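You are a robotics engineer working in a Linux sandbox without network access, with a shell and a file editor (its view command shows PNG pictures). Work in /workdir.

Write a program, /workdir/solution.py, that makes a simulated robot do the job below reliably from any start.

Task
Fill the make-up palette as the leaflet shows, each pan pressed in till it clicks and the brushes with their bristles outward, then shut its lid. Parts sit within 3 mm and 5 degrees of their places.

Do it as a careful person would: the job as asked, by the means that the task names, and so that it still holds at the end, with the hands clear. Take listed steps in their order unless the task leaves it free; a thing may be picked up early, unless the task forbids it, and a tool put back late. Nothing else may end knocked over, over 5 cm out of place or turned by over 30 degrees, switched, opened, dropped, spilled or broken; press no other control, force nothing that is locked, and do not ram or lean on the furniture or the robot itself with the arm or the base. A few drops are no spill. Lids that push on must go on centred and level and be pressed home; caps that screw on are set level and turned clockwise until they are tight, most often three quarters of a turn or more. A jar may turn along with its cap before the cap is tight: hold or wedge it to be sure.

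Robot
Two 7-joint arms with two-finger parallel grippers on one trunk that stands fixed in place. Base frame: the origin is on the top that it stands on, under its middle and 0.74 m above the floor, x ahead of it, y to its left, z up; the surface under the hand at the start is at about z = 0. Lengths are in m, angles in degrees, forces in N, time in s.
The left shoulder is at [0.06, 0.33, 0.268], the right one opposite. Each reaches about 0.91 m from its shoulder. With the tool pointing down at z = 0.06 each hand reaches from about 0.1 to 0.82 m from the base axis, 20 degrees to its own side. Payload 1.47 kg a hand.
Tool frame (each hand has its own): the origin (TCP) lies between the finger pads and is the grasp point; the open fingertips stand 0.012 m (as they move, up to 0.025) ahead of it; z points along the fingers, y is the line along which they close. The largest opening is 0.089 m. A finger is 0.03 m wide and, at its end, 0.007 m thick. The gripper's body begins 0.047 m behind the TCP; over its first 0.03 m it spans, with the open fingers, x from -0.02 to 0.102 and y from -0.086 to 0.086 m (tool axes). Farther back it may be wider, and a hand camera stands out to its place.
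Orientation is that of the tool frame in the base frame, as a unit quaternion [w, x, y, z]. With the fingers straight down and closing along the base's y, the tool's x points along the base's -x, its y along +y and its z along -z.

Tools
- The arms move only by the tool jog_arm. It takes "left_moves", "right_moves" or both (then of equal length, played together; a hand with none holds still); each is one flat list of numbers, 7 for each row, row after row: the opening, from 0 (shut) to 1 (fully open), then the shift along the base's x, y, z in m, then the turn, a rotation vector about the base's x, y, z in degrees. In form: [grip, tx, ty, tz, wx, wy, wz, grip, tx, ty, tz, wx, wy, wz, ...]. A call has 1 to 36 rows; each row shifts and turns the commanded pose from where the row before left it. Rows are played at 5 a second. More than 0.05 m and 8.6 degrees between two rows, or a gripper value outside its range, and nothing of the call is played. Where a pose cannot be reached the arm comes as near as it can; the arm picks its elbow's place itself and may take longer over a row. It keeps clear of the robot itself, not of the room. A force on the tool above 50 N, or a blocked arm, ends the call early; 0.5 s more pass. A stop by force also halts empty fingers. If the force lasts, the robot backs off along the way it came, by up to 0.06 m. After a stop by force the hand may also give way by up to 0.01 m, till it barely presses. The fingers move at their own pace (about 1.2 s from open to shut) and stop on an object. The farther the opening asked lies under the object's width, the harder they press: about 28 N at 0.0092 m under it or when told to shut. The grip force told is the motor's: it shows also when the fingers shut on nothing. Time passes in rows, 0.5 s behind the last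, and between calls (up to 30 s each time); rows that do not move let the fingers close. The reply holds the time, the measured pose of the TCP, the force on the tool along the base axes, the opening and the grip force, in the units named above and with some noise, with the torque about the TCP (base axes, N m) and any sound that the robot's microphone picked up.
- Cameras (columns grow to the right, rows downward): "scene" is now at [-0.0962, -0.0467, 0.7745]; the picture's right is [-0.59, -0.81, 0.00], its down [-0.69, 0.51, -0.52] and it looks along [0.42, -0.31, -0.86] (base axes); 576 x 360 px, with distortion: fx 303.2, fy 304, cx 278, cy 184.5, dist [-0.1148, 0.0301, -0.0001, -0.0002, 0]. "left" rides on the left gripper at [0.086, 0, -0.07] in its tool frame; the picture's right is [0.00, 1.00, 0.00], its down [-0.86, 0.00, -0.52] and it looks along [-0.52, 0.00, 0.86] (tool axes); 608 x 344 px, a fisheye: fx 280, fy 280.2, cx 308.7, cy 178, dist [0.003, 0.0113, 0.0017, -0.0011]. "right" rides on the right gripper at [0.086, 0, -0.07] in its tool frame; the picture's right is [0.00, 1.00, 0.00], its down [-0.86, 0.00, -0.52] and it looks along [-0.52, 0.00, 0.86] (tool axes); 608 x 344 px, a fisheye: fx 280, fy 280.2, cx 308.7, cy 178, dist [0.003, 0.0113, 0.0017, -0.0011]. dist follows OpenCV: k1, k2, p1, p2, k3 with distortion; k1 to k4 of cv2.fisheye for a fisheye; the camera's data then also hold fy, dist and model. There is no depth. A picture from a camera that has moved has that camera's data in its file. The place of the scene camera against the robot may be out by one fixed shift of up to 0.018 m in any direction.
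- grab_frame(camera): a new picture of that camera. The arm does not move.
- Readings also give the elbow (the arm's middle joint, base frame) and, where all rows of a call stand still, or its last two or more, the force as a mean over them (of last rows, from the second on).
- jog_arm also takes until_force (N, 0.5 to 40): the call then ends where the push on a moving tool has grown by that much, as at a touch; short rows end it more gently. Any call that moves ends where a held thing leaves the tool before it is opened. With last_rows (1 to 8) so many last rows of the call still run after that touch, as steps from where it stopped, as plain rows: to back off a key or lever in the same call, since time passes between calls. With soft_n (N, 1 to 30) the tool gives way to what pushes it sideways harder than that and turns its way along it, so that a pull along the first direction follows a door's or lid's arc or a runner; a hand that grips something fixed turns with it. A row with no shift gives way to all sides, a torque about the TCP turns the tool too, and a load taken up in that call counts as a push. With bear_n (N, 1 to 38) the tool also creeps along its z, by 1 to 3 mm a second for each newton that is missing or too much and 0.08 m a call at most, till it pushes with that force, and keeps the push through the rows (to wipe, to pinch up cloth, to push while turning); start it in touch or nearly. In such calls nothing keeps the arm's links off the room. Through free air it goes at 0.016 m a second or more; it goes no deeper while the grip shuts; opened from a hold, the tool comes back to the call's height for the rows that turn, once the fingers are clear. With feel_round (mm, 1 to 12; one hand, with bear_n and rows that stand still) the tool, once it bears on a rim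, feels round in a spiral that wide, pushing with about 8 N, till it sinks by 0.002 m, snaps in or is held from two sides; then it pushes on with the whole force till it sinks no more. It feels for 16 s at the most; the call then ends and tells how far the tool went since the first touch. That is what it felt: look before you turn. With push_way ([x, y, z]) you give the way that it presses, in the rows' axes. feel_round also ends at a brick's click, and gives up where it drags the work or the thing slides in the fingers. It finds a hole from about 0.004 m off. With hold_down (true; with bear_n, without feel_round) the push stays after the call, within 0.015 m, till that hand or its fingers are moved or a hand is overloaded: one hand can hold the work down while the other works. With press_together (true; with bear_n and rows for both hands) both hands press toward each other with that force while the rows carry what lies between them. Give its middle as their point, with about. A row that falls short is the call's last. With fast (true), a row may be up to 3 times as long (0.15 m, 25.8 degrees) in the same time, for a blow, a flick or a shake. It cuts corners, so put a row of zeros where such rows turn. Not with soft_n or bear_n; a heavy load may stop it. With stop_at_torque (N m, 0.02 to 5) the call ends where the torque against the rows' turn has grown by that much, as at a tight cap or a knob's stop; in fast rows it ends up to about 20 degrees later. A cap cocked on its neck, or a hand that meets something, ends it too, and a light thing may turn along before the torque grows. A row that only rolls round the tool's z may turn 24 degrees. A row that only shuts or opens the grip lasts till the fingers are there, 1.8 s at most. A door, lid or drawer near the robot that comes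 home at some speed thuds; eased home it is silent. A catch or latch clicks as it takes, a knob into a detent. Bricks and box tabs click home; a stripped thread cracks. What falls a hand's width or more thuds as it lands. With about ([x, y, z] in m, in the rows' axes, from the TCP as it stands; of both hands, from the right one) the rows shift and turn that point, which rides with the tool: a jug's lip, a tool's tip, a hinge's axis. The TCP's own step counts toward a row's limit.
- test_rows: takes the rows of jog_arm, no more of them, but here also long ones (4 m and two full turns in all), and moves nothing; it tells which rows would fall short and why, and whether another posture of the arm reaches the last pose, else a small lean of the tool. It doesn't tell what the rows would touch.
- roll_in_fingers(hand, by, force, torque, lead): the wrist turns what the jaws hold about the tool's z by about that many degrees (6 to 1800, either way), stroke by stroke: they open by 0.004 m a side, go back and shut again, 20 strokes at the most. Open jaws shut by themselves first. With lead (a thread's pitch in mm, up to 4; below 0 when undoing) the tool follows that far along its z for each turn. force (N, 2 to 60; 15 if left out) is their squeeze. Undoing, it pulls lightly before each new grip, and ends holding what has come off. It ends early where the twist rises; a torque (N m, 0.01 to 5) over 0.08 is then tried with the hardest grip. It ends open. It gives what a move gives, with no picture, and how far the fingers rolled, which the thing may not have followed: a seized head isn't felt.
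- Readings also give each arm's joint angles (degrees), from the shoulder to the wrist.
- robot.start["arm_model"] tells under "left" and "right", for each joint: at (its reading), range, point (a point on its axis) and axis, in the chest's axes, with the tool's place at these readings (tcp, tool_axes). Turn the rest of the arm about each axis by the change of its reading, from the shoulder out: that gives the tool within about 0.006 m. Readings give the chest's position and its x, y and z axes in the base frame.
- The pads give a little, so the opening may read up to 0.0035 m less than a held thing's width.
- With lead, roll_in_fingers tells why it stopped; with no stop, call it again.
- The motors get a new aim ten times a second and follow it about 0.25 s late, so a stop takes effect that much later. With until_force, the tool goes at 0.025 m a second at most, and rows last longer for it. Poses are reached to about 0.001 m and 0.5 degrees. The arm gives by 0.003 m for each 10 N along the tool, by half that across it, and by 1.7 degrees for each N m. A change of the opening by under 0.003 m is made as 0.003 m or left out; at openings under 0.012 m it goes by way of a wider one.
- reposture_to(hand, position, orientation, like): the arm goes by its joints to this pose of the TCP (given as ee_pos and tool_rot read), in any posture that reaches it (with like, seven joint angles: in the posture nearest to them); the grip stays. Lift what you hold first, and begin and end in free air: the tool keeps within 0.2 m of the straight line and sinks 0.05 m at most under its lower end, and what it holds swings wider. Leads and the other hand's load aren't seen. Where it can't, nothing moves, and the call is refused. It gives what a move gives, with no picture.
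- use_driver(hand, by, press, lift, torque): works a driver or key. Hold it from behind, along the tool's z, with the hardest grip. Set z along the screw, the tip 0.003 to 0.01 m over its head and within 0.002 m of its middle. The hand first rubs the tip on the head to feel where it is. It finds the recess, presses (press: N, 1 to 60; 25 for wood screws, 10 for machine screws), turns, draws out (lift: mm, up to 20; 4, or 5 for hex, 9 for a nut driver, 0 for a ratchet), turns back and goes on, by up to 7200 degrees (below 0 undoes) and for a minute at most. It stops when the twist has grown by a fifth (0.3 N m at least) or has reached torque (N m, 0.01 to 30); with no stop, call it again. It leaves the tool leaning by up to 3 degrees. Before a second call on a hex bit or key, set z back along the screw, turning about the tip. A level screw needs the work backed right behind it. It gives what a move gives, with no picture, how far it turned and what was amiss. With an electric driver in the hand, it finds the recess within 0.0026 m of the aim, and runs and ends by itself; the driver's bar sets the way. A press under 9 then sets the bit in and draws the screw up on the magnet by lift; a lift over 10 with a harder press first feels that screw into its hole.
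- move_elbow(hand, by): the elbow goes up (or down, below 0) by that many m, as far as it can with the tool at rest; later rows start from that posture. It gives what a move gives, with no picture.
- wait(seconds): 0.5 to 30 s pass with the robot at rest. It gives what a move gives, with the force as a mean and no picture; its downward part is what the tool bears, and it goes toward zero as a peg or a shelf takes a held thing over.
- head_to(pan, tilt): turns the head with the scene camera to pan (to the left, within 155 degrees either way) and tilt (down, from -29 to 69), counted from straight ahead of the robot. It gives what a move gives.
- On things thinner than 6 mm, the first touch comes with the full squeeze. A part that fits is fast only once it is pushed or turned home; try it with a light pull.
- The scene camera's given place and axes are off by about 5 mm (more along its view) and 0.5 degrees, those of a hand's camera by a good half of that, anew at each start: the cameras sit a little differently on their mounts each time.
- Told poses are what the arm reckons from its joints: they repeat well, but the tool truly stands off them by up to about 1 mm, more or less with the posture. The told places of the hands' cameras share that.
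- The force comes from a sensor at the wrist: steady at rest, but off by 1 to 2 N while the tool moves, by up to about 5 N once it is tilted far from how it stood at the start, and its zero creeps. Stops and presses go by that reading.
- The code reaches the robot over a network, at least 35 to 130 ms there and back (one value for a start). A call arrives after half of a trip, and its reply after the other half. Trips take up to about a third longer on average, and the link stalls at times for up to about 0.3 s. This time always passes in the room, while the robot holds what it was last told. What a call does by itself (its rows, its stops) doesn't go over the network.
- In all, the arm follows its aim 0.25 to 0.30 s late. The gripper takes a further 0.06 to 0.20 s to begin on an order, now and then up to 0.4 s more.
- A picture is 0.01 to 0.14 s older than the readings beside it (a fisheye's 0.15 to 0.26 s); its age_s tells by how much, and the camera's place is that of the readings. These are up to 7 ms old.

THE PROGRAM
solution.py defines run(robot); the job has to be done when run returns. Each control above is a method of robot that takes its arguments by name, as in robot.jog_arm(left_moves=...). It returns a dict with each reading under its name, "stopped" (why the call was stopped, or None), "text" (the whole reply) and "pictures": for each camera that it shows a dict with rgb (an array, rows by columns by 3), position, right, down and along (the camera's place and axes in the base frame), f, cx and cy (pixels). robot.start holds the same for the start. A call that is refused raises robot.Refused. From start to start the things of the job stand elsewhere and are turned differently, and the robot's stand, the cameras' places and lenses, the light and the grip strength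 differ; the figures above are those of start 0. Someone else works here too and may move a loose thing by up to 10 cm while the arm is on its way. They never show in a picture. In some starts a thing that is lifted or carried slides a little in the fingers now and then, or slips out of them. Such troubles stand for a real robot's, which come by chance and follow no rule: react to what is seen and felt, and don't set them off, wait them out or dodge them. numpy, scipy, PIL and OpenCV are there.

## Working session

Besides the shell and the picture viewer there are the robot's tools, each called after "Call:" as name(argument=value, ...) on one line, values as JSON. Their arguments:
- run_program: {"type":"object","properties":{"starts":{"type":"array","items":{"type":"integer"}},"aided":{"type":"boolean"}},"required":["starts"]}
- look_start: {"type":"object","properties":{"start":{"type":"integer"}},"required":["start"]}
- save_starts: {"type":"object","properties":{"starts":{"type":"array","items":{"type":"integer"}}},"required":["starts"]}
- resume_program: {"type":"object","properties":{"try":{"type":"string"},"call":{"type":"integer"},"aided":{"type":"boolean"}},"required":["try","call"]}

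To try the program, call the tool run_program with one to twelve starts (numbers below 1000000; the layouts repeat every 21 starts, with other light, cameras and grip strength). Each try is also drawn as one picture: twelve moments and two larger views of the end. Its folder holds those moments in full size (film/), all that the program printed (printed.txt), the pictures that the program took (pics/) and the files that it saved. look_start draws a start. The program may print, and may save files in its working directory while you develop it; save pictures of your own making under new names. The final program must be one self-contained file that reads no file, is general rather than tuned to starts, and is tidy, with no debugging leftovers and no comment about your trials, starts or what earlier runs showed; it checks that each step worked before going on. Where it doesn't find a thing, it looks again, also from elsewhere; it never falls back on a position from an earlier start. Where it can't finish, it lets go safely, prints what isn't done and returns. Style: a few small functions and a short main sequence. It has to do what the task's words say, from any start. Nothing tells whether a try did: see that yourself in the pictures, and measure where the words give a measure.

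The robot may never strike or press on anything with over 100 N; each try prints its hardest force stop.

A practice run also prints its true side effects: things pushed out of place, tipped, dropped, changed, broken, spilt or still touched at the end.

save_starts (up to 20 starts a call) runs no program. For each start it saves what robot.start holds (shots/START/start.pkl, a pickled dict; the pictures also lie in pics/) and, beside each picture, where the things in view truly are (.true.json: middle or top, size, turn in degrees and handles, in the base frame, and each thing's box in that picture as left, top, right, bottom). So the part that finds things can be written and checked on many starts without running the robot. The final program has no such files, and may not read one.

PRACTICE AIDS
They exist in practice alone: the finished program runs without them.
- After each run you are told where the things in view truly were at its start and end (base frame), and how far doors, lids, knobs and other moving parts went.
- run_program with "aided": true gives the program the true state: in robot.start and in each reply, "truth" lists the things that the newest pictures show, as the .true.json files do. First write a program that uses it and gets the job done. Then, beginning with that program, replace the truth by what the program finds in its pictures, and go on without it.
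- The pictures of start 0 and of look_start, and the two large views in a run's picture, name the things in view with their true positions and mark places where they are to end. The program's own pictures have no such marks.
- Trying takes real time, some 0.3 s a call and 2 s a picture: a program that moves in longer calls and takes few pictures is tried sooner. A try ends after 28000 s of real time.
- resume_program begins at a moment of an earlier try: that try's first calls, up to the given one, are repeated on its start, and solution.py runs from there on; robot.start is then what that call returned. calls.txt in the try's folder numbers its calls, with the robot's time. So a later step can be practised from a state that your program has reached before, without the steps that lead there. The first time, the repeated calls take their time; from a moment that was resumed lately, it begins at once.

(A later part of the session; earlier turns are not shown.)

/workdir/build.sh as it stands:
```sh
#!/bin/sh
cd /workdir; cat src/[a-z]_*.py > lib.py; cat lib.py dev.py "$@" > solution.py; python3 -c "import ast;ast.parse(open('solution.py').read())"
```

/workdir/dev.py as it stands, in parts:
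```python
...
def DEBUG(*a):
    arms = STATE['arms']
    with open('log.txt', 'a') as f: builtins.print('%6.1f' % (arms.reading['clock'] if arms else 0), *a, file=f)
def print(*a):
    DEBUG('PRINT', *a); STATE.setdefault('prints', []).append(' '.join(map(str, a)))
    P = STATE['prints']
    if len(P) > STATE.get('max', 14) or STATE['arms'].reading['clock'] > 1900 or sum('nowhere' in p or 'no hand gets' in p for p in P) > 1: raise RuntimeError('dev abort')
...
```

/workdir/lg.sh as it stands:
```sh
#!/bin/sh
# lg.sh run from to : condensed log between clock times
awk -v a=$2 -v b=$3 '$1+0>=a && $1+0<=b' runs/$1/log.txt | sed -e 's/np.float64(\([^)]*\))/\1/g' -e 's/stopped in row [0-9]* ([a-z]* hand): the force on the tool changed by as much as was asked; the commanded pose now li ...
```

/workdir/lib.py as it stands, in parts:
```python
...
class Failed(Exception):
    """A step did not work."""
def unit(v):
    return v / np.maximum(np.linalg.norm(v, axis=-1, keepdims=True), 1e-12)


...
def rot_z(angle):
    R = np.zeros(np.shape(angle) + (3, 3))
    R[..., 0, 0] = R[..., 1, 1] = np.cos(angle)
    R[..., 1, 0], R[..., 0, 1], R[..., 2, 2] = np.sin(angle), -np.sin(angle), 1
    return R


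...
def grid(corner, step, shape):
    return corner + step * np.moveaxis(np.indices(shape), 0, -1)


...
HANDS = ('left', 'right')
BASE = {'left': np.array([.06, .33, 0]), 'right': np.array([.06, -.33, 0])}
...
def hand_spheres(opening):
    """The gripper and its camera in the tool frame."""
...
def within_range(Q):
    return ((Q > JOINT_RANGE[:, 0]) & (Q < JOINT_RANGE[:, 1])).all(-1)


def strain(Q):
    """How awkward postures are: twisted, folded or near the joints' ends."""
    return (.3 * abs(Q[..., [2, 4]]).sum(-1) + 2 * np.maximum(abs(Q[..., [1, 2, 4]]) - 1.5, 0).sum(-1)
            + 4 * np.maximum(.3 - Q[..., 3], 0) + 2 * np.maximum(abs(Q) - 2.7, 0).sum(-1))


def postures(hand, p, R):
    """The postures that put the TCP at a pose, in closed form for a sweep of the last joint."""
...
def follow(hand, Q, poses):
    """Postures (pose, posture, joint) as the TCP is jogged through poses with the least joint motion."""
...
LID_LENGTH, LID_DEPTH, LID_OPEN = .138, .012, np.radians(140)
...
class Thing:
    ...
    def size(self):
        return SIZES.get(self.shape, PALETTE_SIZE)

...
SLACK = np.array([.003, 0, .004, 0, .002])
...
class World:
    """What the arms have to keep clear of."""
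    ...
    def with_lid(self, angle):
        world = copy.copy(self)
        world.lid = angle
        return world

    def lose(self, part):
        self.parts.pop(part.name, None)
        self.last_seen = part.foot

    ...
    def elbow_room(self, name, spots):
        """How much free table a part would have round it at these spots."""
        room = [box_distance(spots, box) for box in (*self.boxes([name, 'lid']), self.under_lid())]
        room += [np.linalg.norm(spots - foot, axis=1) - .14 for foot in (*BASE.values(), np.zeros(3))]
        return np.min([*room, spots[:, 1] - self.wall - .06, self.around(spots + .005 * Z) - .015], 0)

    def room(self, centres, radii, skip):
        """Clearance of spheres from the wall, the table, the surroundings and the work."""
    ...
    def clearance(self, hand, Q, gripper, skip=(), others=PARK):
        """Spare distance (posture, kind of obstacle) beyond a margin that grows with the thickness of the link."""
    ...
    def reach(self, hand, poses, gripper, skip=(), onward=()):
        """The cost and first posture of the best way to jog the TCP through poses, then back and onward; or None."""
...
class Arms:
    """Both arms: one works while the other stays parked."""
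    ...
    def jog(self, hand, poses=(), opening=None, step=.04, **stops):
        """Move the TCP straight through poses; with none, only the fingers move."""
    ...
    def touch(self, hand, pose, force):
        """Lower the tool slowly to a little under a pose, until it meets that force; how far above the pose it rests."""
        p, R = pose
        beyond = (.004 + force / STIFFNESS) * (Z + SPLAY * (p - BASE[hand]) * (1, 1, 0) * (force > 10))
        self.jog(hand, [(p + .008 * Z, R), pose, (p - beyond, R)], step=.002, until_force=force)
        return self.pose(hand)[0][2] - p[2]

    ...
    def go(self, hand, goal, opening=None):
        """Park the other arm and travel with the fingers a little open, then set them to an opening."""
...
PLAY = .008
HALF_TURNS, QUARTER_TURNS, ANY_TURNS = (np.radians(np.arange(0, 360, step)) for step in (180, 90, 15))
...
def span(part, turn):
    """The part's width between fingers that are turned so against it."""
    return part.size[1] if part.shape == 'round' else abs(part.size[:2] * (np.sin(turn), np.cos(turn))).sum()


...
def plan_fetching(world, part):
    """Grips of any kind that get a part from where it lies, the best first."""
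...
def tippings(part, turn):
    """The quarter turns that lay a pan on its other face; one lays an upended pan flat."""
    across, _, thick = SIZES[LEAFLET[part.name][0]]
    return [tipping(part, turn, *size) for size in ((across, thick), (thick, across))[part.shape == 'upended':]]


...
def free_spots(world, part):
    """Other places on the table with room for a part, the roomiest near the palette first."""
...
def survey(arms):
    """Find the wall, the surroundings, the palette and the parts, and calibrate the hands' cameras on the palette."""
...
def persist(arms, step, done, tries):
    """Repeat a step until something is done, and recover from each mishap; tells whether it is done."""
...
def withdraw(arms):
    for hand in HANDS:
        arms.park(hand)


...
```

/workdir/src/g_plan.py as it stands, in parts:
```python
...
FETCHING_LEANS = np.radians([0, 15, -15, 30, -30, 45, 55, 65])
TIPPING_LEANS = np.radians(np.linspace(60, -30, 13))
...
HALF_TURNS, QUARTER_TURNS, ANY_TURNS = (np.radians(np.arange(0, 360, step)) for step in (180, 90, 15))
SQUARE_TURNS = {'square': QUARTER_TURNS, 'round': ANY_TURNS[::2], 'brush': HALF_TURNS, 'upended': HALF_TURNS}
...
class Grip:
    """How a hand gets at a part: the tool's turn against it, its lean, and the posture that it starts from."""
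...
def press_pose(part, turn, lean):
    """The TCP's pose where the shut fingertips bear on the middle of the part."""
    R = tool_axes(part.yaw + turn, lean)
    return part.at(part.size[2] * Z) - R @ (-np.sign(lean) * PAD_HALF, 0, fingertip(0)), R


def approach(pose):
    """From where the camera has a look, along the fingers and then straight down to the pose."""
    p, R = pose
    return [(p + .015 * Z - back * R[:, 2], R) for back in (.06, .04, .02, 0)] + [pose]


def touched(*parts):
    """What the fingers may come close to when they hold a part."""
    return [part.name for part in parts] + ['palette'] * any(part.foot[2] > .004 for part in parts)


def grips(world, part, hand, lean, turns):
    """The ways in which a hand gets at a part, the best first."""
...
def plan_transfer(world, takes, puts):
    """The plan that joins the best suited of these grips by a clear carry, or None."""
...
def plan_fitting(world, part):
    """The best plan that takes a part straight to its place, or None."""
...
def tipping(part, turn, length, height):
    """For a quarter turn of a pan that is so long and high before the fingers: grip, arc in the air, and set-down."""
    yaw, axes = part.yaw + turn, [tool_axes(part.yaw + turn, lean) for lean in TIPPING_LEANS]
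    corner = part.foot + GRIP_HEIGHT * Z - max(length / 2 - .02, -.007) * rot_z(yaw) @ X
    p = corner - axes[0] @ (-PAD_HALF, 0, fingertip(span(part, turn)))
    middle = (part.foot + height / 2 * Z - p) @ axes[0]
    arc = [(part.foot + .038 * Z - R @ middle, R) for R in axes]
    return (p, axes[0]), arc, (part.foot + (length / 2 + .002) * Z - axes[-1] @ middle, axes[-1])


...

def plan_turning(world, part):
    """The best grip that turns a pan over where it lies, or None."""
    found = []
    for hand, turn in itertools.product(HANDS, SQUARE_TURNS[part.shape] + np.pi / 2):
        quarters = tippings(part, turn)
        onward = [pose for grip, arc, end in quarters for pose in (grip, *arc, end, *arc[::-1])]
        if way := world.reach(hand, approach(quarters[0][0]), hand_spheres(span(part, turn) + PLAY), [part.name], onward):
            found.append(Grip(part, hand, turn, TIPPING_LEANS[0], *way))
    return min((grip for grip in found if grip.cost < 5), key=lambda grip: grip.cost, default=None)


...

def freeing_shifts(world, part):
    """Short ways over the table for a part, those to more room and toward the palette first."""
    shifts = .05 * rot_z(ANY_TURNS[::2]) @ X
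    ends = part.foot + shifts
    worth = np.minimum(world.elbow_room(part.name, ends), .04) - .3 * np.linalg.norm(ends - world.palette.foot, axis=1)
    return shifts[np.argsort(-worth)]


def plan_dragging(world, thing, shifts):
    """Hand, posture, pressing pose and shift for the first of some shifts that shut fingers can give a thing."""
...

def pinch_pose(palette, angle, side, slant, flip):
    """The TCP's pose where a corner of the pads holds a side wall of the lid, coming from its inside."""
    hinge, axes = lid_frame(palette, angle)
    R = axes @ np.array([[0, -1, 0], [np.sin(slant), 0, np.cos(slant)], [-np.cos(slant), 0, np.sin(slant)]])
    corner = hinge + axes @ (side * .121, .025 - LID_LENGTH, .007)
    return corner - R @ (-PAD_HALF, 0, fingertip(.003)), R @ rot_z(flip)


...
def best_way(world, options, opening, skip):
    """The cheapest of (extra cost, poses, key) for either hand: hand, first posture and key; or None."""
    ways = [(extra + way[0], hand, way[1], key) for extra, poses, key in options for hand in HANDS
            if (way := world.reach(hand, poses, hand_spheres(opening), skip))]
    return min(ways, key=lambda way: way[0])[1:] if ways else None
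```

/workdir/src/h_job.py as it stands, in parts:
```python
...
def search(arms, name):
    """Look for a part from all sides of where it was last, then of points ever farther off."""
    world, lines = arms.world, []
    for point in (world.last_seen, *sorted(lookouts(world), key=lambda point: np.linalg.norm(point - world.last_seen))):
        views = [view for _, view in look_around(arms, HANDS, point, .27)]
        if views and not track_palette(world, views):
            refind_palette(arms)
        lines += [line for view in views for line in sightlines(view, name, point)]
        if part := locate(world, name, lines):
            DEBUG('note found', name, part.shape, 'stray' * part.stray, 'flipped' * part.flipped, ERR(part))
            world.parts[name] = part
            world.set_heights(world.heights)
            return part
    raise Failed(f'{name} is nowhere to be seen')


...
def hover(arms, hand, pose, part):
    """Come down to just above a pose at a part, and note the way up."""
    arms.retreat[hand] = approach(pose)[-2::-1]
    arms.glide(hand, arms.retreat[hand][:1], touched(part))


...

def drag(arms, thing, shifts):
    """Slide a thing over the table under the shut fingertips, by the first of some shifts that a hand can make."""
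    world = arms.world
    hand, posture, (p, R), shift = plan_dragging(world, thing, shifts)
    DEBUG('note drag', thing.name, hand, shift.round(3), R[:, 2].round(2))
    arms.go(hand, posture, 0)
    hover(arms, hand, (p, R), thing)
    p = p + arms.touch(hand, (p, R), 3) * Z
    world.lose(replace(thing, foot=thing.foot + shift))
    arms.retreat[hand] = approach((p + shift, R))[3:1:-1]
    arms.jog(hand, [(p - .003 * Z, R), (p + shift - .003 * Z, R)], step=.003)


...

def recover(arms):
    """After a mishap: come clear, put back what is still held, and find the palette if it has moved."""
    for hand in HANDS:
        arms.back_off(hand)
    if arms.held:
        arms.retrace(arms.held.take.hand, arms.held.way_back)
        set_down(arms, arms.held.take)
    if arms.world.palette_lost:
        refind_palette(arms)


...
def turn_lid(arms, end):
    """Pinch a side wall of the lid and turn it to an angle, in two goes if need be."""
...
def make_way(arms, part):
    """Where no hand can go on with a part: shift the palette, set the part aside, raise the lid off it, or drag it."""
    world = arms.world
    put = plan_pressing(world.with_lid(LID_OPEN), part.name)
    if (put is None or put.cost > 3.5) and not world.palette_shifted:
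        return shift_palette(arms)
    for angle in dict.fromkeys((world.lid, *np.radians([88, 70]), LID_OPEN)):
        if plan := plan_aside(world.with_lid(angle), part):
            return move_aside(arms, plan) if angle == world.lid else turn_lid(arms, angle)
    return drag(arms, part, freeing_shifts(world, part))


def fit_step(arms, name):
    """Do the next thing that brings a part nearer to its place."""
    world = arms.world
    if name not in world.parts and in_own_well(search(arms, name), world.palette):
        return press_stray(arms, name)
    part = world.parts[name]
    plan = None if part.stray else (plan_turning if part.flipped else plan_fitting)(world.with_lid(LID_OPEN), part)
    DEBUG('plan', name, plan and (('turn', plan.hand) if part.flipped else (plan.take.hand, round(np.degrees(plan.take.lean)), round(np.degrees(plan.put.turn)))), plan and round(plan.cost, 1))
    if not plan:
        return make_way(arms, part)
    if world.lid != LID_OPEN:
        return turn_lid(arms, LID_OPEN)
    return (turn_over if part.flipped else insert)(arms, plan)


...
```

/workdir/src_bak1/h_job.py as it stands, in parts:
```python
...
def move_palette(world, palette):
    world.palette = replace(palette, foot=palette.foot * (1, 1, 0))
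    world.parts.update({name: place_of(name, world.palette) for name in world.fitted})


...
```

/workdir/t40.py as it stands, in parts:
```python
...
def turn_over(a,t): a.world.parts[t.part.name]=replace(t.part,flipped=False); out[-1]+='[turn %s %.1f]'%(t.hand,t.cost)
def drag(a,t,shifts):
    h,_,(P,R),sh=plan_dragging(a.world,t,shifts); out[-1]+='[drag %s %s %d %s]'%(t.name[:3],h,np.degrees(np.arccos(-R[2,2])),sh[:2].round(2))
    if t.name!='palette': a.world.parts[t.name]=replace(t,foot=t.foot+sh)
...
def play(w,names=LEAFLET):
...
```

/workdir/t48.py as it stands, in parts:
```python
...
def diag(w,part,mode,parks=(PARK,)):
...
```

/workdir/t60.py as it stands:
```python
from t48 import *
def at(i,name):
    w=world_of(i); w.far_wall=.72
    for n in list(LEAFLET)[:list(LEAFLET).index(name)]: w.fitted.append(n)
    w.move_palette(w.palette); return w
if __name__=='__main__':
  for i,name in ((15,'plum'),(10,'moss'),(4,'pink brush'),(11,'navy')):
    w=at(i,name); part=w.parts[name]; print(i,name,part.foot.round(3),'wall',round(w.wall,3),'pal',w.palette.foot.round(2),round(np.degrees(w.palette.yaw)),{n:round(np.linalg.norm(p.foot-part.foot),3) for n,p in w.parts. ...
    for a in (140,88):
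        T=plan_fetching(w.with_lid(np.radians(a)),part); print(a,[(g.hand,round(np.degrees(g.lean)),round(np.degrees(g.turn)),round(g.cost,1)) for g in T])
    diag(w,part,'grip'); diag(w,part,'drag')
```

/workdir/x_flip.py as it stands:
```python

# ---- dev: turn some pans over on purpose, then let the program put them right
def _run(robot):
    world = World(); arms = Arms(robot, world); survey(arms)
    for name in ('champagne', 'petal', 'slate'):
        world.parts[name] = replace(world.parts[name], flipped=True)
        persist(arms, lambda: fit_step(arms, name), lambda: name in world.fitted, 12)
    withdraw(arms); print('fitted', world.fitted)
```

```bash
cd /workdir && sed -i "s/'stray' \* part.stray, 'flipped' \* part.flipped/'stray' * int(part.stray), 'flipped' * int(part.flipped)/" src/h_job.py; for s in 0 7 9; do python3 sm.py 031_start$s; grep -h " stray \| survey" runs/031_start$s/log.txt | cut -c1-420; done; ./lg.sh 031_start0 100 170 170 | grep -v "look\|palette"; cat o1.txt | tail -4
```

```text
117 champagne None None note aside champagne right 0 0.5 [ 0.3 -0.54 0. ] stray err [-0.2 -0.4 0. ] 0.0
 117.8 survey wall -0.684 palette err [ 0.3 -0.6  0. ] -0.1 parts 14 {'copper': 'err [ 0.3 -1.7  0. ] -0.4', 'navy': 'err [-0.1 -1.   0. ] -0.4', 'lagoon': 'err [ 1.  -0.8  0. ] -0.7', 'pink brush': 'err [0.3 1.  0. ] -0.1', 'champagne': 'err [ 0.6 -0.7  0. ] 0.6', 'petal': 'err [0.6 0.  0. ] -0.0', 'gilt': 'err [-0.2  0.2  0. ] -0.4', 'poppy': 'err [-0.1  0.4  0. ] -0.0', 'slate': 'err [ 1.6 -0.4  0. ] 1.7', 'frost'
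 166.7 stray [ 0.2998 -0.5444  0.    ] err [-0.2 -0.4  0. ] 0.0 [{'name': 'champagne eye shadow pan', 'centre': [0.3, -0.544, 0.006], 'size': [0.03, 0.03, 0.012], 'yaw': 14.0, 'tilt': 0, 'foot_top_z': [0.0, 0.012]}]

135 champagne None None note aside champagne left 0 0.7 [ 0.16 -0.1 0. ] stray err [0.9 0.3 0. ] 0.5
 135.2 survey wall -0.484 palette err [ 1.  -0.7  0. ] 0.3 parts 14 {'gilt': 'err [1.5 0.4 0. ] 0.3', 'champagne': 'err [0.7 0.2 0. ] -0.5', 'petal': 'err [ 0.6 -0.   0. ] -0.0', 'frost': 'err [-0.7  0.1  0. ] -0.0', 'navy': 'err [ 0.7 -1.8  0. ] -0.2', 'slate': 'err [2.7 0.7 0. ] -0.2', 'lagoon': 'err [0.1 0.3 0. ] 0.3', 'plum': 'err [ 1.3 -0.8  0. ] -0.5', 'white brush': 'err [0.8 0.9 0. ] 0.1', 'poppy': 'err [1.3 
 199.7 stray [ 0.1609 -0.1037  0.    ] err [0.9 0.3 0. ] 0.5 [{'name': 'champagne eye shadow pan', 'centre': [0.16, -0.104, 0.006], 'size': [0.03, 0.03, 0.012], 'yaw': -21.0, 'tilt': 0, 'foot_top_z': [0.0, 0.012]}]

123 champagne None None lid right -1 0.95 3.14 2.44 1.53 lid held True 0.00 None [-1.5 -0.3 -1.6]
168 champagne None None note aside champagne right 55 3.8 [0.4 0.04 0. ] stray err [-0.6 2.9 0. ] 0.2
 123.9 survey wall -0.58 palette err [ 0.7 -0.5  0. ] -0.1 parts 14 {'poppy': 'err [-0.8 -0.2  0. ] -0.0', 'petal': 'err [0.4 0.2 0. ] -0.0', 'navy': 'err [0.7 3.5 0. ] 0.3', 'pink brush': 'err [-0.5  3.7  0. ] -0.4', 'plum': 'err [0.3 2.3 0. ] 0.6', 'frost': 'err [-0.4  1.   0. ] -0.3', 'slate': 'err [-0.7  0.3  0. ] -0.8', 'copper': 'err [-0.9  1.2  0. ] 0.9', 'lagoon': 'err [-0.9  2.9  0. ] -0.8', 'gilt': 'err [-0
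 220.6 stray [0.4024 0.0409 0.    ] err [-0.6  2.9  0. ] 0.2 [{'name': 'champagne eye shadow pan', 'centre': [0.403, 0.038, 0.006], 'size': [0.03, 0.03, 0.012], 'yaw': 158.0, 'tilt': 0, 'foot_top_z': [0.0, 0.012]}]
 104.7 hop right [18, -51, -3, 13, -2, 64, -144] [ 0.277 -0.272 0.165] dev 0 T 4.0 True w 0.0888 
 109.1 hop right [16, -51, -3, 16, -2, 67, -36] [ 0.282 -0.278 0.184] dev 0 T 3.2 True w 0.0888 
 112.0 hop right [14, -51, -2, 19, -2, 70, 72] [ 0.286 -0.285 0.203] dev 1 T 2.9 True w 0.0888 
 116.6 hop right [17, -50, 1, 20, 1, 69, -54] [ 0.283 -0.257 0.203] dev 0 T 3.4 True w 0.0888 
 117.8 plan champagne None None
 117.8 note aside champagne right 0 0.5 [ 0.3 -0.54 0. ]
 128.6 jog right 0 0.038 {} p [0.2834, -0.2574, 0.2025] off F [0.3, 0.0, 0.0] w 0.0384 
 130.9 hop right [-52, -17, 23, 25, 10, 41, -51] [ 0.343 -0.496 0.105] dev 1 T 2.3 True w 0.0384 
 134.7 jog right 5 None {uf: 6} p [0.3429, -0.4952, 0.031] off [0.3 0.5 0.5] F [0.5, 0.2, 0.2] w 0.0384 
 135.9 jog right 0 0 {} p [0.3427, -0.495, 0.0308] off F [0.2, -0.1, 0.4] w 0.03 
 137.6 jog right 5 None {} p [0.2999, -0.5445, 0.0654] off [-0.1 -0.5 -0.1] F [0.1, -0.1, 0.1] w 0.03 
 138.4 jog right 1 None {} p [0.3007, -0.543, 0.0455] off [ 0.5 0.9 -0.3] F [-0.1, 0.1, -0.2] w 0.03 
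 141.2 jog right 3 None {'step': 0.002, uf: 4} p [0.3001, -0.5446, 0.0308] off [-0.1 -0.7 6.9] F [0.1, -0.2, 0.4] w 0.03 {'stopped': "FSTOP", 'stopped in row 11 (right ha
 142.4 jog right 0 0.038 {} p [0.3, -0.5445, 0.0307] off F [0.0, 0.0, 0.1] w 0.0379 
 143.8 jog right 4 None {} p [0.3006, -0.5432, 0.1061] off [0.4 0.7 0.3] F [0.1, -0.1, 0.0] w 0.0379 
 147.6 hop right [-50, -27, 11, 15, 9, 50, 73] [ 0.247 -0.478 0.091] dev 0 T 3.8 True w 0.0379 
 149.5 hop right [-48, -28, 5, 29, 3, 57, 129] [ 0.292 -0.545 0.184] dev 0 T 1.9 True w 0.0379 
 153.8 hop right [-47, -19, 11, 21, 11, 55, 31] [ 0.267 -0.457 0.087] dev 1 T 3.1 True w 0.0379 
 155.7 hop right [-46, -25, 5, 32, 2, 56, -24] [ 0.308 -0.547 0.184] dev 2 T 1.9 True w 0.0379 
 160.1 hop right [-39, -33, 0, 32, 0, 65, -135] [ 0.298 -0.522 0.221] dev 1 T 3.2 True w 0.0379 
 165.5 hop right [-39, -50, 4, 18, -4, 54, 24] [ 0.282 -0.513 0.22 ] dev 0 T 4.2 True w 0.0379 
 166.7 stray [ 0.2998 -0.5444 0. ] err [-0.2 -0.4 0. ] 0.0 [{'name': 'champagne eye shadow pan', 'centre': [0.3, -0.544, 0.006], 'size': [0.03, 0.03, 0.012], 'yaw': 14.0,
 166.7 Traceback (most recent call last):
8 T110/41 cham[lid 88][aside L0/270 n14 c0.9][lid 140]R0/0 n9 c0.5; giltR45/0 n12 c4.8; copp[aside R65/195 n7 c4.8]L0/180 n19 c1.6; plum[aside R-29/300 n20 c2.6]L0/180 n13 c0.3; fros[lid 88][aside R-29/0 n32 c2.2][lid 140]R0/180 n7 c0.7; moss[aside R65/45 n33 c4.1]L0/180 n12 c1.1; lago[aside R14/270 n32 c4.4]L0/180 n12 c0.6; navyL45/180 n11 c4.1; pink[lid 70][aside L0/0 n16 c0.2][lid 140]R0/0 n26 c1.2
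9 T59/26 cham[lid 88][aside R-29/210 n42 c5.0][lid 140]R0/270 n16 c0.8; copp[aside R-29/0 n20 c2.2]R0/180 n14 c0.5; peta[lid 88][aside R-29/270 n30 c2.3][lid 140]L0/0 n15 c0.8; fros[lid 88][aside R0/270 n34 c0.4][lid 140]R0/180 n10 c0.4; lago[lid 88][aside R65/165 n56 c5.0][lid 140]R0/0 n17 c0.6; whit !no hand gets at white brush FAIL
18 T45/16 lago[aside R55/14 n11 c3.9]R14/180 n12 c1.5
19 T43/25 copp[aside R55/150 n28 c3.5]R0/0 n9 c0.4; lago[aside L55/195 n9 c3.3]R14/180 n13 c1.8
```

```bash
cd /workdir && ./build.sh; cat > t64.py <<'EOF'
from t60 import *
w=at(0,'champagne'); part=replace(w.parts['champagne'],foot=np.array([.3,-.544,0]),flipped=True); w.parts['champagne']=part
g=hand_spheres(span(part,0)+PLAY)
for turn in QUARTER_TURNS[:2]:
  for grip,arc,end in tippings(part,turn):
    print([(w.room(np.array([p+g[:,:3]@R.T]),g[:,3]*1.25,['champagne'])[0]*1e3).round().astype(int).tolist() for p,R in (grip,arc[0],arc[6],arc[-1],end)])
w=at(9,'white brush'); part=w.parts['white brush']
print([(g.hand,round(np.degrees(g.lean)),round(np.degrees(g.turn)),round(g.cost,1)) for g in plan_fetching(w,part)],part.foot,w.wall); diag(w,part,'grip'); diag(w,part,'drag')
EOF
python3 t64.py
```

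```text
[[75, 6, 56, 3], [75, 38, 70, 35], [61, 42, 176, 48], [46, 28, 228, 31], [46, 7, 226, 19]]
[[75, 6, 54, 3], [75, 29, 64, 26], [63, 37, 167, 44], [48, 30, 219, 40], [48, 0, 217, 13]]
[[109, 6, 169, 13], [109, 38, 177, 40], [22, 42, 184, 49], [-50, 28, 188, 32], [-50, 7, 182, 20]]
[[111, 6, 169, 12], [111, 29, 174, 31], [30, 37, 181, 43], [-41, 30, 186, 40], [-41, 0, 177, 24]]
[] [ 0.137 -0.4    0.   ] -0.5800000000000001
    grip right 0 180 0.02 0 [-14, 4, 221, -5, -18] 3.5 [39, -28, -52, 5, 135, -31, -150]
    grip right 15 0 0 0 [29, 5, 249, 3, -24] 3.2 [52, 77, -98, 6, -113, -70, -120]
    drag left 15 30 0.02 0 [102, 10, 91, -8, -29] 0.7 [-59, 85, -75, 141, 63, 75, 54]
    drag left -15 225 0.02 0 [125, 10, 73, -6, -29] 1.2 [-53, 90, -89, 132, 82, 76, -147]
    drag right -30 120 0.02 0 [6, 10, 235, 7, 4] 0.8 [-47, -21, 2, 6, 8, 57, 6]
    drag right 55 330 0 0 [9, 10, 147, 2, 0] 0.5 [43, 31, -68, 27, 21, 76, 153]
```

```bash
cd /workdir && sed -i 's|(length / 2 + .002) \* Z|(length / 2 + .003) * Z|' src/g_plan.py && ./build.sh; cat > t64.py <<'EOF'
from t60 import *
w=at(9,'white brush'); part=w.parts['white brush']
for a in (88,70):
    ww=w.with_lid(np.radians(a)); print(a,[(g.hand,round(np.degrees(g.lean)),round(np.degrees(g.turn)),round(g.cost,1)) for g in plan_fetching(ww,part)])
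diag(ww,part,'grip'); diag(ww,part,'drag')
for ww in (w,w.with_lid(np.radians(88))):
 for al in (0,.02):
  for sh in freeing_shifts(w,part)[:5]:
        t=time.time()
        try: h,q,(P,R),sh=plan_dragging(ww,replace(part,foot=part.at(al*X)),[sh]); r=(h,np.degrees(np.arccos(-R[2,2])).round(),deg(q))
        except Failed: r=None
        print(al,sh[:2].round(3),r,round(time.time()-t),flush=True)
EOF
python3 t64.py
```

```text
88 []
70 []
    grip right 65 0 0.02 0 [106, 5, 29, 50, 10] 0.3 [42, 33, -47, 34, 8, 76, 156]
    grip right 55 0 0.02 0 [106, 6, 73, 50, 8] 0.4 [59, 28, -64, 26, 11, 70, 153]
    drag left 45 30 0.02 0 [142, 11, 104, 3, 5] 0.3 [-55, 67, -31, 117, -22, 49, 96]
    drag left 45 15 0 0 [132, 11, 93, 13, -3] 0.2 [-61, 84, -42, 151, -3, 74, 96]
    drag right 65 15 0.02 0 [141, 9, 76, 10, 20] 0.3 [58, 33, -52, 31, 6, 74, 153]
    drag right 65 0 0.02 0 [104, 9, 58, 50, 19] 0.3 [42, 32, -48, 34, 8, 77, 156]
0 [ 0.043 -0.025] None 2
0 [0.05 0.  ] None 1
0 [ 0.025 -0.043] None 2
0 [0.043 0.025] None 1
0 [-0.   -0.05] None 1
0.02 [ 0.043 -0.025] None 1
0.02 [0.05 0.  ] ('right', np.float64(30.0), [-39, -26, -8, 10, 3, 65, 11]) 0
0.02 [ 0.025 -0.043] None 1
0.02 [0.043 0.025] None 1
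0.02 [-0.   -0.05] None 1
0 [ 0.043 -0.025] ('right', np.float64(30.0), [-125, -82, 84, 21, -128, -78, 79]) 2
0 [0.05 0.  ] ('right', np.float64(45.0), [90, 74, -89, 21, 43, 93, 115]) 3
0 [ 0.025 -0.043] ('right', np.float64(45.0), [90, 71, -90, 21, 42, 91, 117]) 2
0 [0.043 0.025] ('right', np.float64(45.0), [-82, -30, 75, 17, 14, 72, 147]) 2
0 [-0.   -0.05] ('right', np.float64(45.0), [-55, -13, 43, 17, -4, 70, 164]) 2
0.02 [ 0.043 -0.025] ('right', np.float64(30.0), [-18, -28, 1, 8, -10, 66, -13]) 2
0.02 [0.05 0.  ] ('right', np.float64(30.0), [-35, -25, 4, 11, 0, 66, -4]) 2
0.02 [ 0.025 -0.043] ('right', np.float64(30.0), [-20, -29, 3, 8, -9, 65, -14]) 1
0.02 [0.043 0.025] ('right', np.float64(30.0), [-30, -25, -2, 11, -3, 66, -2]) 2
0.02 [-0.   -0.05] ('right', np.float64(30.0), [-14, -29, -4, 8, -13, 66, -11]) 1
```

```bash
cd /workdir && python3 - <<'EOF'
f='src/g_plan.py'
s=open(f).read()
a,b=s.index('def freeing_shifts'),s.index('def pinch_pose(')
s=s[:a]+'''def plan_dragging(world, thing, shift):
    """The hand, its posture and its pressing pose for sliding a thing by a shift, with the thing and shift; or None."""
    skip = touched(thing) + world.fitted * (thing is world.palette)
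    spot = replace(thing, foot=thing.foot + min(.008, thing.size[1] / 4) * unit(shift))
    for lean in FETCHING_LEANS:
        poses = [press_pose(spot, turn, lean) for turn in ANY_TURNS[::2]]
        if way := best_way(world, [(0, [*approach((p, R))[2:], (p + shift, R)], (p, R)) for p, R in poses], 0, skip):
            return *way, thing, shift
    return None


def plan_freeing(world, part):
    """The plan that drags a part a short way, if it can be to more room and toward the palette; or None."""
    shifts = .05 * rot_z(ANY_TURNS[::2]) @ X
    ends = part.foot + shifts
    worth = np.minimum(world.elbow_room(part.name, ends), .04) - .3 * np.linalg.norm(ends - world.palette.foot, axis=1)
    return next(filter(None, (plan_dragging(world, part, shift) for shift in shifts[np.argsort(-worth)[:8]])), None)


'''+s[b:]
open(f,'w').write(s)
f='src/h_job.py'
s=open(f).read()
a,b=s.index('def drag('),s.index('def recover(')
s=s[:a]+'''def drag(arms, plan):
    """Slide a thing over the table under the shut fingertips."""
    hand, posture, (p, R), thing, shift = plan
    DEBUG('note drag', thing.name, hand, shift.round(3), R[:, 2].round(2))
    arms.go(hand, posture, 0)
    hover(arms, hand, (p, R), thing)
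    p = p + arms.touch(hand, (p, R), 3) * Z
    arms.world.lose(replace(thing, foot=thing.foot + shift))
    arms.retreat[hand] = approach((p + shift, R))[3:1:-1]
    arms.jog(hand, [(p - .003 * Z, R), (p + shift - .003 * Z, R)], step=.003)


def shift_palette(arms):
    """Draw the palette a little away from the arm's base that keeps the hands from a well."""
    world, palette = arms.world, arms.world.palette
    shift = .03 * unit(min((palette.foot - base for base in BASE.values()), key=np.linalg.norm))
    world.palette_shifted = True
    if plan := plan_dragging(world, palette, shift):
        world.palette_lost = True
        drag(arms, plan)
        world.move_palette(replace(palette, foot=palette.foot + shift))


'''+s[b:]
a,b=s.index("    for angle in dict.fromkeys"),s.index('def fit_step(')
s=s[:a]+'''    for plan_for, do in ((plan_aside, move_aside), (plan_freeing, drag)):
        for angle in dict.fromkeys((world.lid, *np.radians([88, 70]), LID_OPEN)):
            if plan := plan_for(world.with_lid(angle), part):
                return do(arms, plan) if angle == world.lid else turn_lid(arms, angle)
    raise Failed(f'no hand gets at {part.name}')


'''+s[b:]
open(f,'w').write(s)
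s=open('t40.py').read()
s=s.replace('''def drag(a,t,shifts):
    h,_,(P,R),sh=plan_dragging(a.world,t,shifts);''','''def drag(a,plan):
    h,_,(P,R),t,sh=plan;''')
open('t40.py','w').write(s)
EOF
./build.sh x_flip.py; cat > t65.py <<'EOF'
from t40 import *
from t60 import at
if sys.argv[1]=='w': print(play(at(9,'white brush'),['white brush'])); sys.exit()
for i in map(int,sys.argv[1:]):
  for name in ('champagne','petal','slate'):
    w=at(i,name); w.parts[name]=replace(w.parts[name],flipped=True); print(i,play(w,[name]),flush=True)
EOF
(timeout 300 python3 t65.py w > o1.txt 2>&1 &) ; timeout 400 python3 t65.py 0 7 3 12 2>&1; cat o1.txt
```

```text
0 T6/6 cham[aside R0/180 n10 c6.0][turn right 3.7]R14/180 n35 c2.2
0 T7/7 peta[aside R0/90 n14 c2.8][turn right 2.1]R14/119 n13 c1.6
0 T9/9 slat[aside L0/90 n10 c0.5][aside R0/270 n24 c2.2][turn right 2.7]R14/180 n16 c2.0
7 T23/23 cham[aside L0/180 n13 c1.0][aside R0/270 n14 c0.6][aside R0/270 n5 c0.6][aside R0/0 n14 c0.6][aside R0/0 n5 c0.6][aside R0/90 n14 c0.6][aside R0/90 n5 c0.6][aside R0/180 n14 c0.6] FAIL
7 T6/6 peta[aside L14/150 n17 c1.5][turn right 1.8]R0/0 n16 c0.9
7 T0/0 slat[turn right 1.5]R0/0 n13 c0.6
3 T35/35 cham[aside R0/0 n32 c0.6][aside R0/0 n31 c0.8][aside R0/0 n5 c0.7][aside R0/0 n6 c0.5][aside R0/0 n6 c0.4][aside R0/0 n6 c0.5][aside R0/0 n6 c0.4][aside R0/0 n6 c0.5] FAIL
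3 T10/10 peta[aside R55/285 n40 c3.8][turn right 2.5]R0/180 n20 c1.6
3 T2/2 slat[aside L0/0 n5 c0.8][turn right 1.7]R0/0 n9 c1.0
12 T27/27 cham[aside R0/270 n8 c0.9][aside R0/270 n3 c0.5][aside R0/270 n5 c0.4][aside R0/270 n4 c0.7][aside R0/270 n4 c0.4][aside R0/270 n4 c0.7][aside R0/270 n4 c0.4][aside R0/270 n4 c0.7] FAIL
12 T42/42 peta[aside R65/90 n12 c3.8][aside R0/239 n5 c1.4][aside R0/239 n3 c0.5][aside R0/239 n5 c0.4][aside R0/239 n4 c0.7][turn right 2.0]R0/0 n21 c1.7
12 T36/36 slat[aside R0/180 n14 c0.6][aside R0/180 n11 c0.5][aside L0/0 n14 c0.8][aside R0/270 n11 c0.5][aside L0/90 n14 c0.8][aside R0/0 n11 c0.5][aside L0/180 n14 c0.8][aside R0/90 n11 c0.5] FAIL
T20/20 whit[lid 88][drag whi right 29 [ 0.04 -0.03]][aside R29/0 n34 c2.4][lid 140]R0/0 n13 c1.6
```

```bash
cd /workdir && cat > t66.py <<'EOF'
from t60 import *
for i in (7,3,12):
    w=at(i,'champagne'); part=replace(w.parts['champagne'],flipped=True); g=hand_spheres(span(part,0)+PLAY); print(i,'pal',w.palette.foot.round(2),round(np.degrees(w.palette.yaw)),round(w.wall,2))
    for spot in itertools.islice(free_spots(w,part),14):
        row=''; t=time.time()
        for yaw in np.radians(np.arange(0,360,22.5)):
            q=replace(part,foot=spot,yaw=yaw); Q=tippings(q,0); on=[pose for grip, arc, end in Q for pose in (grip, *arc, end, *arc[::-1])]
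            way=[*approach(Q[0][0]),*on]; room=w.room(np.array([p+g[:,:3]@R.T for p,R in way]),g[:,3]*1.25,['champagne']).min(0)+SLACK[:4]
            if room.min()<0: row+='wtsp'[room.argmin()]; continue
            r=[x[0] for h in HANDS if (x:=w.reach(h,approach(Q[0][0]),g,['champagne'],on))]
            row+=str(min(int(min(r)),9)) if r else '-'
        print('  ',spot[:2].round(2),w.elbow_room('champagne',spot[None]).round(2),row,round(time.time()-t))
EOF
python3 t66.py
```

```text
7 pal [ 0.27 -0.07  0.  ] -87 -0.49
   [ 0.46 -0.27] [0.08] --sspppp--sswpp- 0
   [0.24 0.11] [0.06] s-sss--p------pp 1
   [0.22 0.19] [0.07] -ssss---2ssss--- 1
   [ 0.3  -0.35] [0.06] ---www----wwwww- 1
   [ 0.4  -0.37] [0.06] --wwwww--wwwwwww 0
   [0.52 0.33] [0.07] wwssssssssssssss 0
   [ 0.52 -0.23] [0.05] wssssspppssssspw 0
3 pal [ 0.25 -0.16  0.  ] -93 -0.53
   [0.46 0.11] [0.09] --2pssss--1pssss 1
   [0.52 0.15] [0.12] ww-sssss--1ssssw 1
   [0.52 0.23] [0.08] wwssssssss-ss-ss 0
   [ 0.34 -0.37] [0.06] ssppww-ssswwwwws 0
   [0.38 0.13] [0.06] --ssssss2-sssss- 1
   [ 0.26 -0.33] [0.05] spp------ppwww-- 1
   [0.14 0.15] [0.06] 1ss------ss----1 2
   [0.52 0.07] [0.05] wwpsssss-ssssssw 0
   [0.52 0.31] [0.06] wsssssssssssssss 0
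   [0.46 0.19] [0.05] ss-sssssss-sssss 0
12 pal [ 0.26 -0.18  0.  ] -90 -0.58
   [ 0.34 -0.44] [0.08] --pwww----wwwww- 1
   [ 0.46 -0.44] [0.08] --ssww----wwwww- 1
   [0.4 0.1] [0.07] ssssssssss-sssss 0
   [ 0.52 -0.4 ] [0.07] wwssspp2--swwwpw 0
   [ 0.32 -0.36] [0.05] ppppp----pppww-- 1
   [0.52 0.24] [0.08] wwssssssssssssss 0
   [ 0.26 -0.46] [0.06] --wwwww--wwwwwww 0
   [0.42 0.02] [0.05] ssspssssssspppss 0
   [0.14 0.16] [0.05] sssss---sss----2 1
```

```bash
cd /workdir && cat > t67.py <<'EOF'
from t60 import *
def why(w,q,h):
    g=hand_spheres(span(q,0)+PLAY); Qs=tippings(q,0); on=[pose for grip, arc, end in Qs for pose in (grip, *arc, end, *arc[::-1])]
    way=[*approach(Qs[0][0])[::-1],*on]; Q=postures(h,*way[0])
    if not len(Q): return 'nopost'
    Q=Q[strain(Q)<strain(Q).min()+4][::3]; T=follow(h,Q,way); inr=within_range(T).all(0); sm=abs(np.diff(T,axis=0)).max((0,2))<.25
    ok=inr&sm
    if not ok.any(): return 'n%d inrange %d smooth %d'%(len(Q),inr.sum(),sm.sum()), 'minjump %.2f'%abs(np.diff(T,axis=0)).max((0,2))[inr].min() if inr.any() else ''
    S=np.array([w.clearance(h,T[:,k],g,['champagne']).min(0) for k in np.flatnonzero(ok)]); k=(S+SLACK).min(1).argmax()
    return 'n%d ok %d'%(len(Q),ok.sum()),(S[k]*1e3).round().astype(int).tolist(),round(strain(T[:,ok][:,k]).max(),1)
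for i,spots in ((12,[(.34,-.44),(.46,-.44)]),(7,[(.24,.11),(.46,-.27)])):
    w=at(i,'champagne'); part=w.parts['champagne']
    for s in spots:
        for yaw in (0,22,157,180,202):
            q=replace(part,foot=np.array([*s,0]),yaw=np.radians(yaw)); print(i,s,yaw,[why(w,q,h) for h in HANDS])
EOF
python3 t67.py
```

```text
12 (0.34, -0.44) 0 ['nopost', ('n23 inrange 0 smooth 6', '')]
12 (0.34, -0.44) 22 ['nopost', ('n24 ok 6', [25, 1, -60, 18, -13], np.float64(2.8))]
12 (0.34, -0.44) 157 [('n14 inrange 0 smooth 0', ''), ('n16 inrange 0 smooth 0', '')]
12 (0.34, -0.44) 180 ['nopost', ('n27 inrange 0 smooth 0', '')]
12 (0.34, -0.44) 202 ['nopost', ('n55 inrange 5 smooth 0', 'minjump 0.38')]
12 (0.46, -0.44) 0 ['nopost', ('n14 inrange 0 smooth 0', '')]
12 (0.46, -0.44) 22 ['nopost', ('n14 inrange 11 smooth 0', 'minjump 0.37')]
12 (0.46, -0.44) 157 ['nopost', ('n23 inrange 0 smooth 0', '')]
12 (0.46, -0.44) 180 ['nopost', ('n34 inrange 2 smooth 0', 'minjump 0.72')]
12 (0.46, -0.44) 202 ['nopost', ('n75 ok 4', [-26, 1, -34, 36, -22], np.float64(3.8))]
7 (0.24, 0.11) 0 [('n25 ok 7', [141, 1, -60, 3, -7], np.float64(4.1)), ('n15 ok 11', [32, 1, -60, 3, 23], np.float64(0.4))]
7 (0.24, 0.11) 22 [('n31 ok 9', [161, 1, -36, 16, 26], np.float64(1.2)), ('n14 inrange 0 smooth 0', '')]
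7 (0.24, 0.11) 157 [('n22 inrange 0 smooth 0', ''), ('n29 ok 19', [90, 1, 50, -19, 0], np.float64(0.4))]
7 (0.24, 0.11) 180 [('n36 inrange 1 smooth 1', 'minjump 0.40'), ('n38 ok 20', [73, 1, 7, -2, -20], np.float64(2.4))]
7 (0.24, 0.11) 202 [('n34 ok 2', [287, 1, -37, 6, -63], np.float64(3.5)), ('n63 ok 3', [74, 1, 17, 6, -63], np.float64(2.5))]
7 (0.46, -0.27) 0 ['nopost', ('n15 inrange 0 smooth 0', '')]
7 (0.46, -0.27) 22 ['nopost', ('n16 inrange 5 smooth 0', 'minjump 0.82')]
7 (0.46, -0.27) 157 [('n64 inrange 0 smooth 0', ''), ('n65 ok 2', [-190, 1, 52, -8, -25], np.float64(4.3))]
7 (0.46, -0.27) 180 [('n20 inrange 0 smooth 0', ''), ('n23 inrange 0 smooth 0', '')]
7 (0.46, -0.27) 202 [('n8 inrange 0 smooth 0', ''), ('n32 inrange 0 smooth 0', '')]
```

```bash
cd /workdir && cat > t66.py <<'EOF'
from t60 import *
import lib
for a,b in eval(sys.argv[1]):
  lib.TIPPING_LEANS=np.radians(np.linspace(a,b,13)); res=[]; t=time.time()
  for i in (0,1,3,7,8,9,10,12,14,17):
    w=at(i,'champagne'); part=replace(w.parts['champagne'],flipped=True); g=hand_spheres(span(part,0)+PLAY)
    spots = grid(np.array([.14, w.wall + .12, 0]), .04, (10, 23, 1)).reshape(-1, 3); spots=spots[w.elbow_room('champagne',spots)>.035]; n=0; ns=0
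    for spot in spots:
        k=0
        for yaw in np.radians(np.arange(0,360,30)):
            q=replace(part,foot=spot,yaw=yaw); Q=tippings(q,0); on=[pose for grip, arc, end in Q for pose in (grip, *arc[::1], end)][:15]
            r=[x[0] for h in HANDS if (x:=w.reach(h,approach(Q[0][0]),g,['champagne'],on))]
            k+=bool(r and min(r)<3.5)
        n+=k; ns+=k>0
    res.append('%d/%d(%d)'%(ns,len(spots),n))
  print(a,b,*res,round(time.time()-t),flush=True)
EOF
(timeout 570 python3 t66.py "[(60,-30),(50,-30)]" > o1.txt 2>&1 &) ; timeout 570 python3 t66.py "[(60,-20),(55,-25)]" > o2.txt 2>&1; sleep 20; cat o1.txt o2.txt
```

```text
Traceback (most recent call last):
  File "/workdir/t66.py", line 3, in <module>
    for a,b in eval(sys.argv[1]):
                    ^^^
NameError: name 'sys' is not defined. Did you forget to import 'sys'?
Traceback (most recent call last):
  File "/workdir/t66.py", line 3, in <module>
    for a,b in eval(sys.argv[1]):
                    ^^^
NameError: name 'sys' is not defined. Did you forget to import 'sys'?
```

```bash
cd /workdir && sed -i 's/^import lib/import lib, sys/' t66.py; timeout 570 python3 t66.py "[(60,-30),(50,-30)]" > o1.txt 2>&1 & cd /workdir; sleep 1; timeout 570 python3 t66.py "[(60,-20),(55,-25)]" > o2.txt 2>&1; wait; cat o1.txt o2.txt
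```

```text
60 -30 12/42(16) 3/28(4) 8/30(11) 5/21(6) 5/36(7) 21/32(52) 7/26(8) 3/27(3) 7/32(8) 4/17(6) 67
50 -30 17/42(28) 5/28(8) 12/30(21) 6/21(9) 11/36(19) 21/32(55) 9/26(11) 3/27(3) 10/32(12) 7/17(12) 76
60 -20 20/42(28) 10/28(13) 13/30(20) 6/21(11) 9/36(14) 22/32(68) 10/26(15) 7/27(8) 13/32(18) 7/17(11) 77
55 -25 18/42(25) 6/28(9) 14/30(21) 6/21(12) 12/36(18) 22/32(63) 11/26(13) 5/27(5) 14/32(18) 6/17(9) 75
```

```bash
cd /workdir && python3 - <<'EOF'
f='src/g_plan.py'
s=open(f).read()
a,b=s.index('def plan_turning'),s.index('def plan_dragging(')
s=s[:a]+'''def plan_turning(world, part, turns=None):
    """The best grip that turns a pan over where it lies, or None."""
    found = []
    for hand, turn in itertools.product(HANDS, turns or SQUARE_TURNS[part.shape] + np.pi / 2):
        quarters = tippings(part, turn)
        onward = [pose for grip, arc, end in quarters for pose in (grip, *arc, end, *arc[::-1])]
        if way := world.reach(hand, approach(quarters[0][0]), hand_spheres(span(part, turn) + PLAY), [part.name], onward):
            found.append(Grip(part, hand, turn, TIPPING_LEANS[0], *way))
    return min((grip for grip in found if grip.cost < 6), key=lambda grip: grip.cost, default=None)


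def free_spots(world, part, apart):
    """Other places on the table with room for a part, the roomiest near the palette first."""
    spots = grid(np.array([.14, world.wall + .12, 0]), .02, (20, 45, 1)).reshape(-1, 3)
    room = world.elbow_room(part.name, spots)
    suits = (room > part.size[0] / 2 + .02) & (np.linalg.norm(spots - part.foot, axis=1) > .04)
    worth = np.where(suits, np.minimum(room, .08) - .1 * np.linalg.norm(spots - world.palette.foot, axis=1), -1)
    while worth.max() > -1:
        best = spots[worth.argmax()]
        yield best
        worth[np.linalg.norm(spots - best, axis=1) < apart] = -1


def plan_setting_down(world, take):
    """The plan that takes a part to a free spot from where it goes on to its place, or at least to one; or None."""
    options, part = [], take.part
    for spot in itertools.islice(free_spots(world, part, .07), 12):
        turned = (replace(part, foot=spot, yaw=part.yaw + turn) for turn in ANY_TURNS[::3])
        puts = [put for there in turned for put in grips(world, there, take.hand, take.lean, [take.turn])]
        if plan := plan_transfer(world, [take], puts):
            onward = plan_fitting(world.with_lid(LID_OPEN), plan.put.part)
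            options.append((plan.cost + (onward.cost if onward else 10), plan))
            if min(cost for cost, _ in options) < take.cost + 1.5 + .7 * len(options):
                break
    return min(options, key=lambda option: option[0])[1] if options else None


def plan_to_turning_place(world, takes):
    """The plan that takes a pan to a spot with the room for turning it over, or None."""
    part = takes[0].part
    for spot, yaw in itertools.product(free_spots(world, part, .035), ANY_TURNS[::2]):
        there = replace(part, foot=spot, yaw=yaw)
        turning = plan_turning(world.with_lid(LID_OPEN), there, [np.pi / 2])
        for take in takes if turning and turning.cost < 3.5 else ():
            puts = grips(world, there, take.hand, take.lean, take.turn + SQUARE_TURNS[part.shape])
            if plan := plan_transfer(world, [take], puts):
                return plan
    return None


def plan_aside(world, part):
    """The plan that takes a part, a stray also by its very top, to where it is easier to go on with; or None."""
    for higher in (0, .003)[:1 + part.stray]:
        takes = plan_fetching(world, replace(part, foot=part.foot + higher * Z))[:4]
        if takes and part.flipped and (plan := plan_to_turning_place(world, takes)):
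            return plan
        for take in takes:
            if plan := plan_setting_down(world, take):
                return plan
    return None


'''+s[b:]
open(f,'w').write(s)
EOF
./build.sh x_flip.py; timeout 500 python3 t65.py 1 8 14 17 > o1.txt 2>&1 & cd /workdir; sleep 1; timeout 500 python3 t65.py 0 7 3 12 9 2>&1; wait; cat o1.txt
```

```text
0 T2/2 cham[aside R0/270 n25 c0.6][turn right 2.7]R0/270 n7 c0.7
0 T3/3 peta[aside R0/420 n29 c1.5][turn right 2.8]R0/180 n17 c1.2
0 T2/2 slat[aside L0/90 n8 c0.5][turn right 2.7]L0/180 n8 c0.9
7 T3/3 cham[aside L0/360 n13 c0.9][turn right 2.6]R0/180 n6 c0.6
7 T14/14 peta[aside L14/270 n18 c1.6][turn right 3.3]R0/0 n18 c1.0
7 T0/0 slat[turn right 1.5]R0/0 n13 c0.6
3 T6/6 cham[aside R0/90 n35 c0.9][turn right 2.6]R0/270 n10 c0.5
3 T3/3 peta[aside R55/404 n38 c3.5][turn right 1.6]R0/0 n19 c1.6
3 T2/2 slat[aside L0/90 n11 c0.7][turn right 1.6]R0/0 n10 c0.9
12 T1/1 cham[aside R0/450 n13 c0.9][turn right 2.1]R0/270 n33 c0.5
12 T23/23 peta[aside R65/90 n34 c3.9][turn right 1.5]R0/0 n18 c1.5
12 T7/7 slat[aside R0/270 n15 c0.6][turn right 1.1]R0/0 n10 c1.3
9 T3/3 cham[lid 88][aside R-29/300 n40 c6.4][lid 140][turn right 3.1]R0/270 n14 c0.6
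9 T5/5 peta[lid 88][aside R-29/360 n31 c2.3][lid 140][turn right 1.0]L0/0 n15 c0.9
9 T0/0 slat[turn left 2.5]R0/0 n10 c0.6
1 T2/2 cham[aside L14/540 n20 c1.9][turn right 1.6]R0/0 n9 c0.9
1 T6/6 peta[aside L0/420 n18 c0.8][turn right 1.5]L0/180 n13 c0.7
1 T4/4 slat[aside R0/270 n12 c0.9][turn right 1.6]R0/0 n6 c0.9
8 T7/7 cham[lid 88][aside L0/270 n33 c2.3][lid 140][turn right 1.6]R0/0 n10 c0.6
8 T8/8 peta[aside R0/420 n38 c1.5][turn right 2.1]R14/150 n25 c1.5
8 T6/6 slat[aside L-14/360 n24 c2.3][turn right 2.1]R14/180 n37 c1.4
14 T5/5 cham[aside L0/270 n8 c0.9][turn left 2.4]L0/270 n10 c0.7
14 T4/4 peta[aside R0/330 n38 c1.2][turn right 2.5]R0/0 n17 c0.8
14 T8/8 slat[aside R0/360 n19 c5.1][turn left 2.4]L0/0 n13 c0.7
17 T2/2 cham[aside R14/540 n24 c2.5][turn right 3.5]L0/180 n6 c0.9
17 T0/0 peta[turn right 4.2]R0/180 n13 c1.1
17 T4/4 slat[drag pal right 0 [ 0.03 -0.01]][aside R0/180 n37 c1.5][turn right 3.2]R29/0 n49 c4.3
```

```bash
cd /workdir && cat > x_flip.py <<'EOF'

# ---- dev: turn some pans over on purpose, then let the program put them right
FORCE = {'champagne', 'petal', 'slate'}
_locate, _turn_over = locate, turn_over
def locate(world, name, lines):
    r = _locate(world, name, lines)
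    return replace(r, flipped=True) if r and name in FORCE else r
def turn_over(arms, take):
    FORCE.discard(take.part.name); _turn_over(arms, take)
def _run(robot):
    world = World(); arms = Arms(robot, world); survey(arms)
    for name in ('champagne', 'petal', 'slate'):
        world.parts[name] = replace(world.parts[name], flipped=True)
        persist(arms, lambda: fit_step(arms, name), lambda: name in world.fitted, 12)
    withdraw(arms); print('fitted', world.fitted)
EOF
./build.sh x_flip.py
```

```text
(no output)
```

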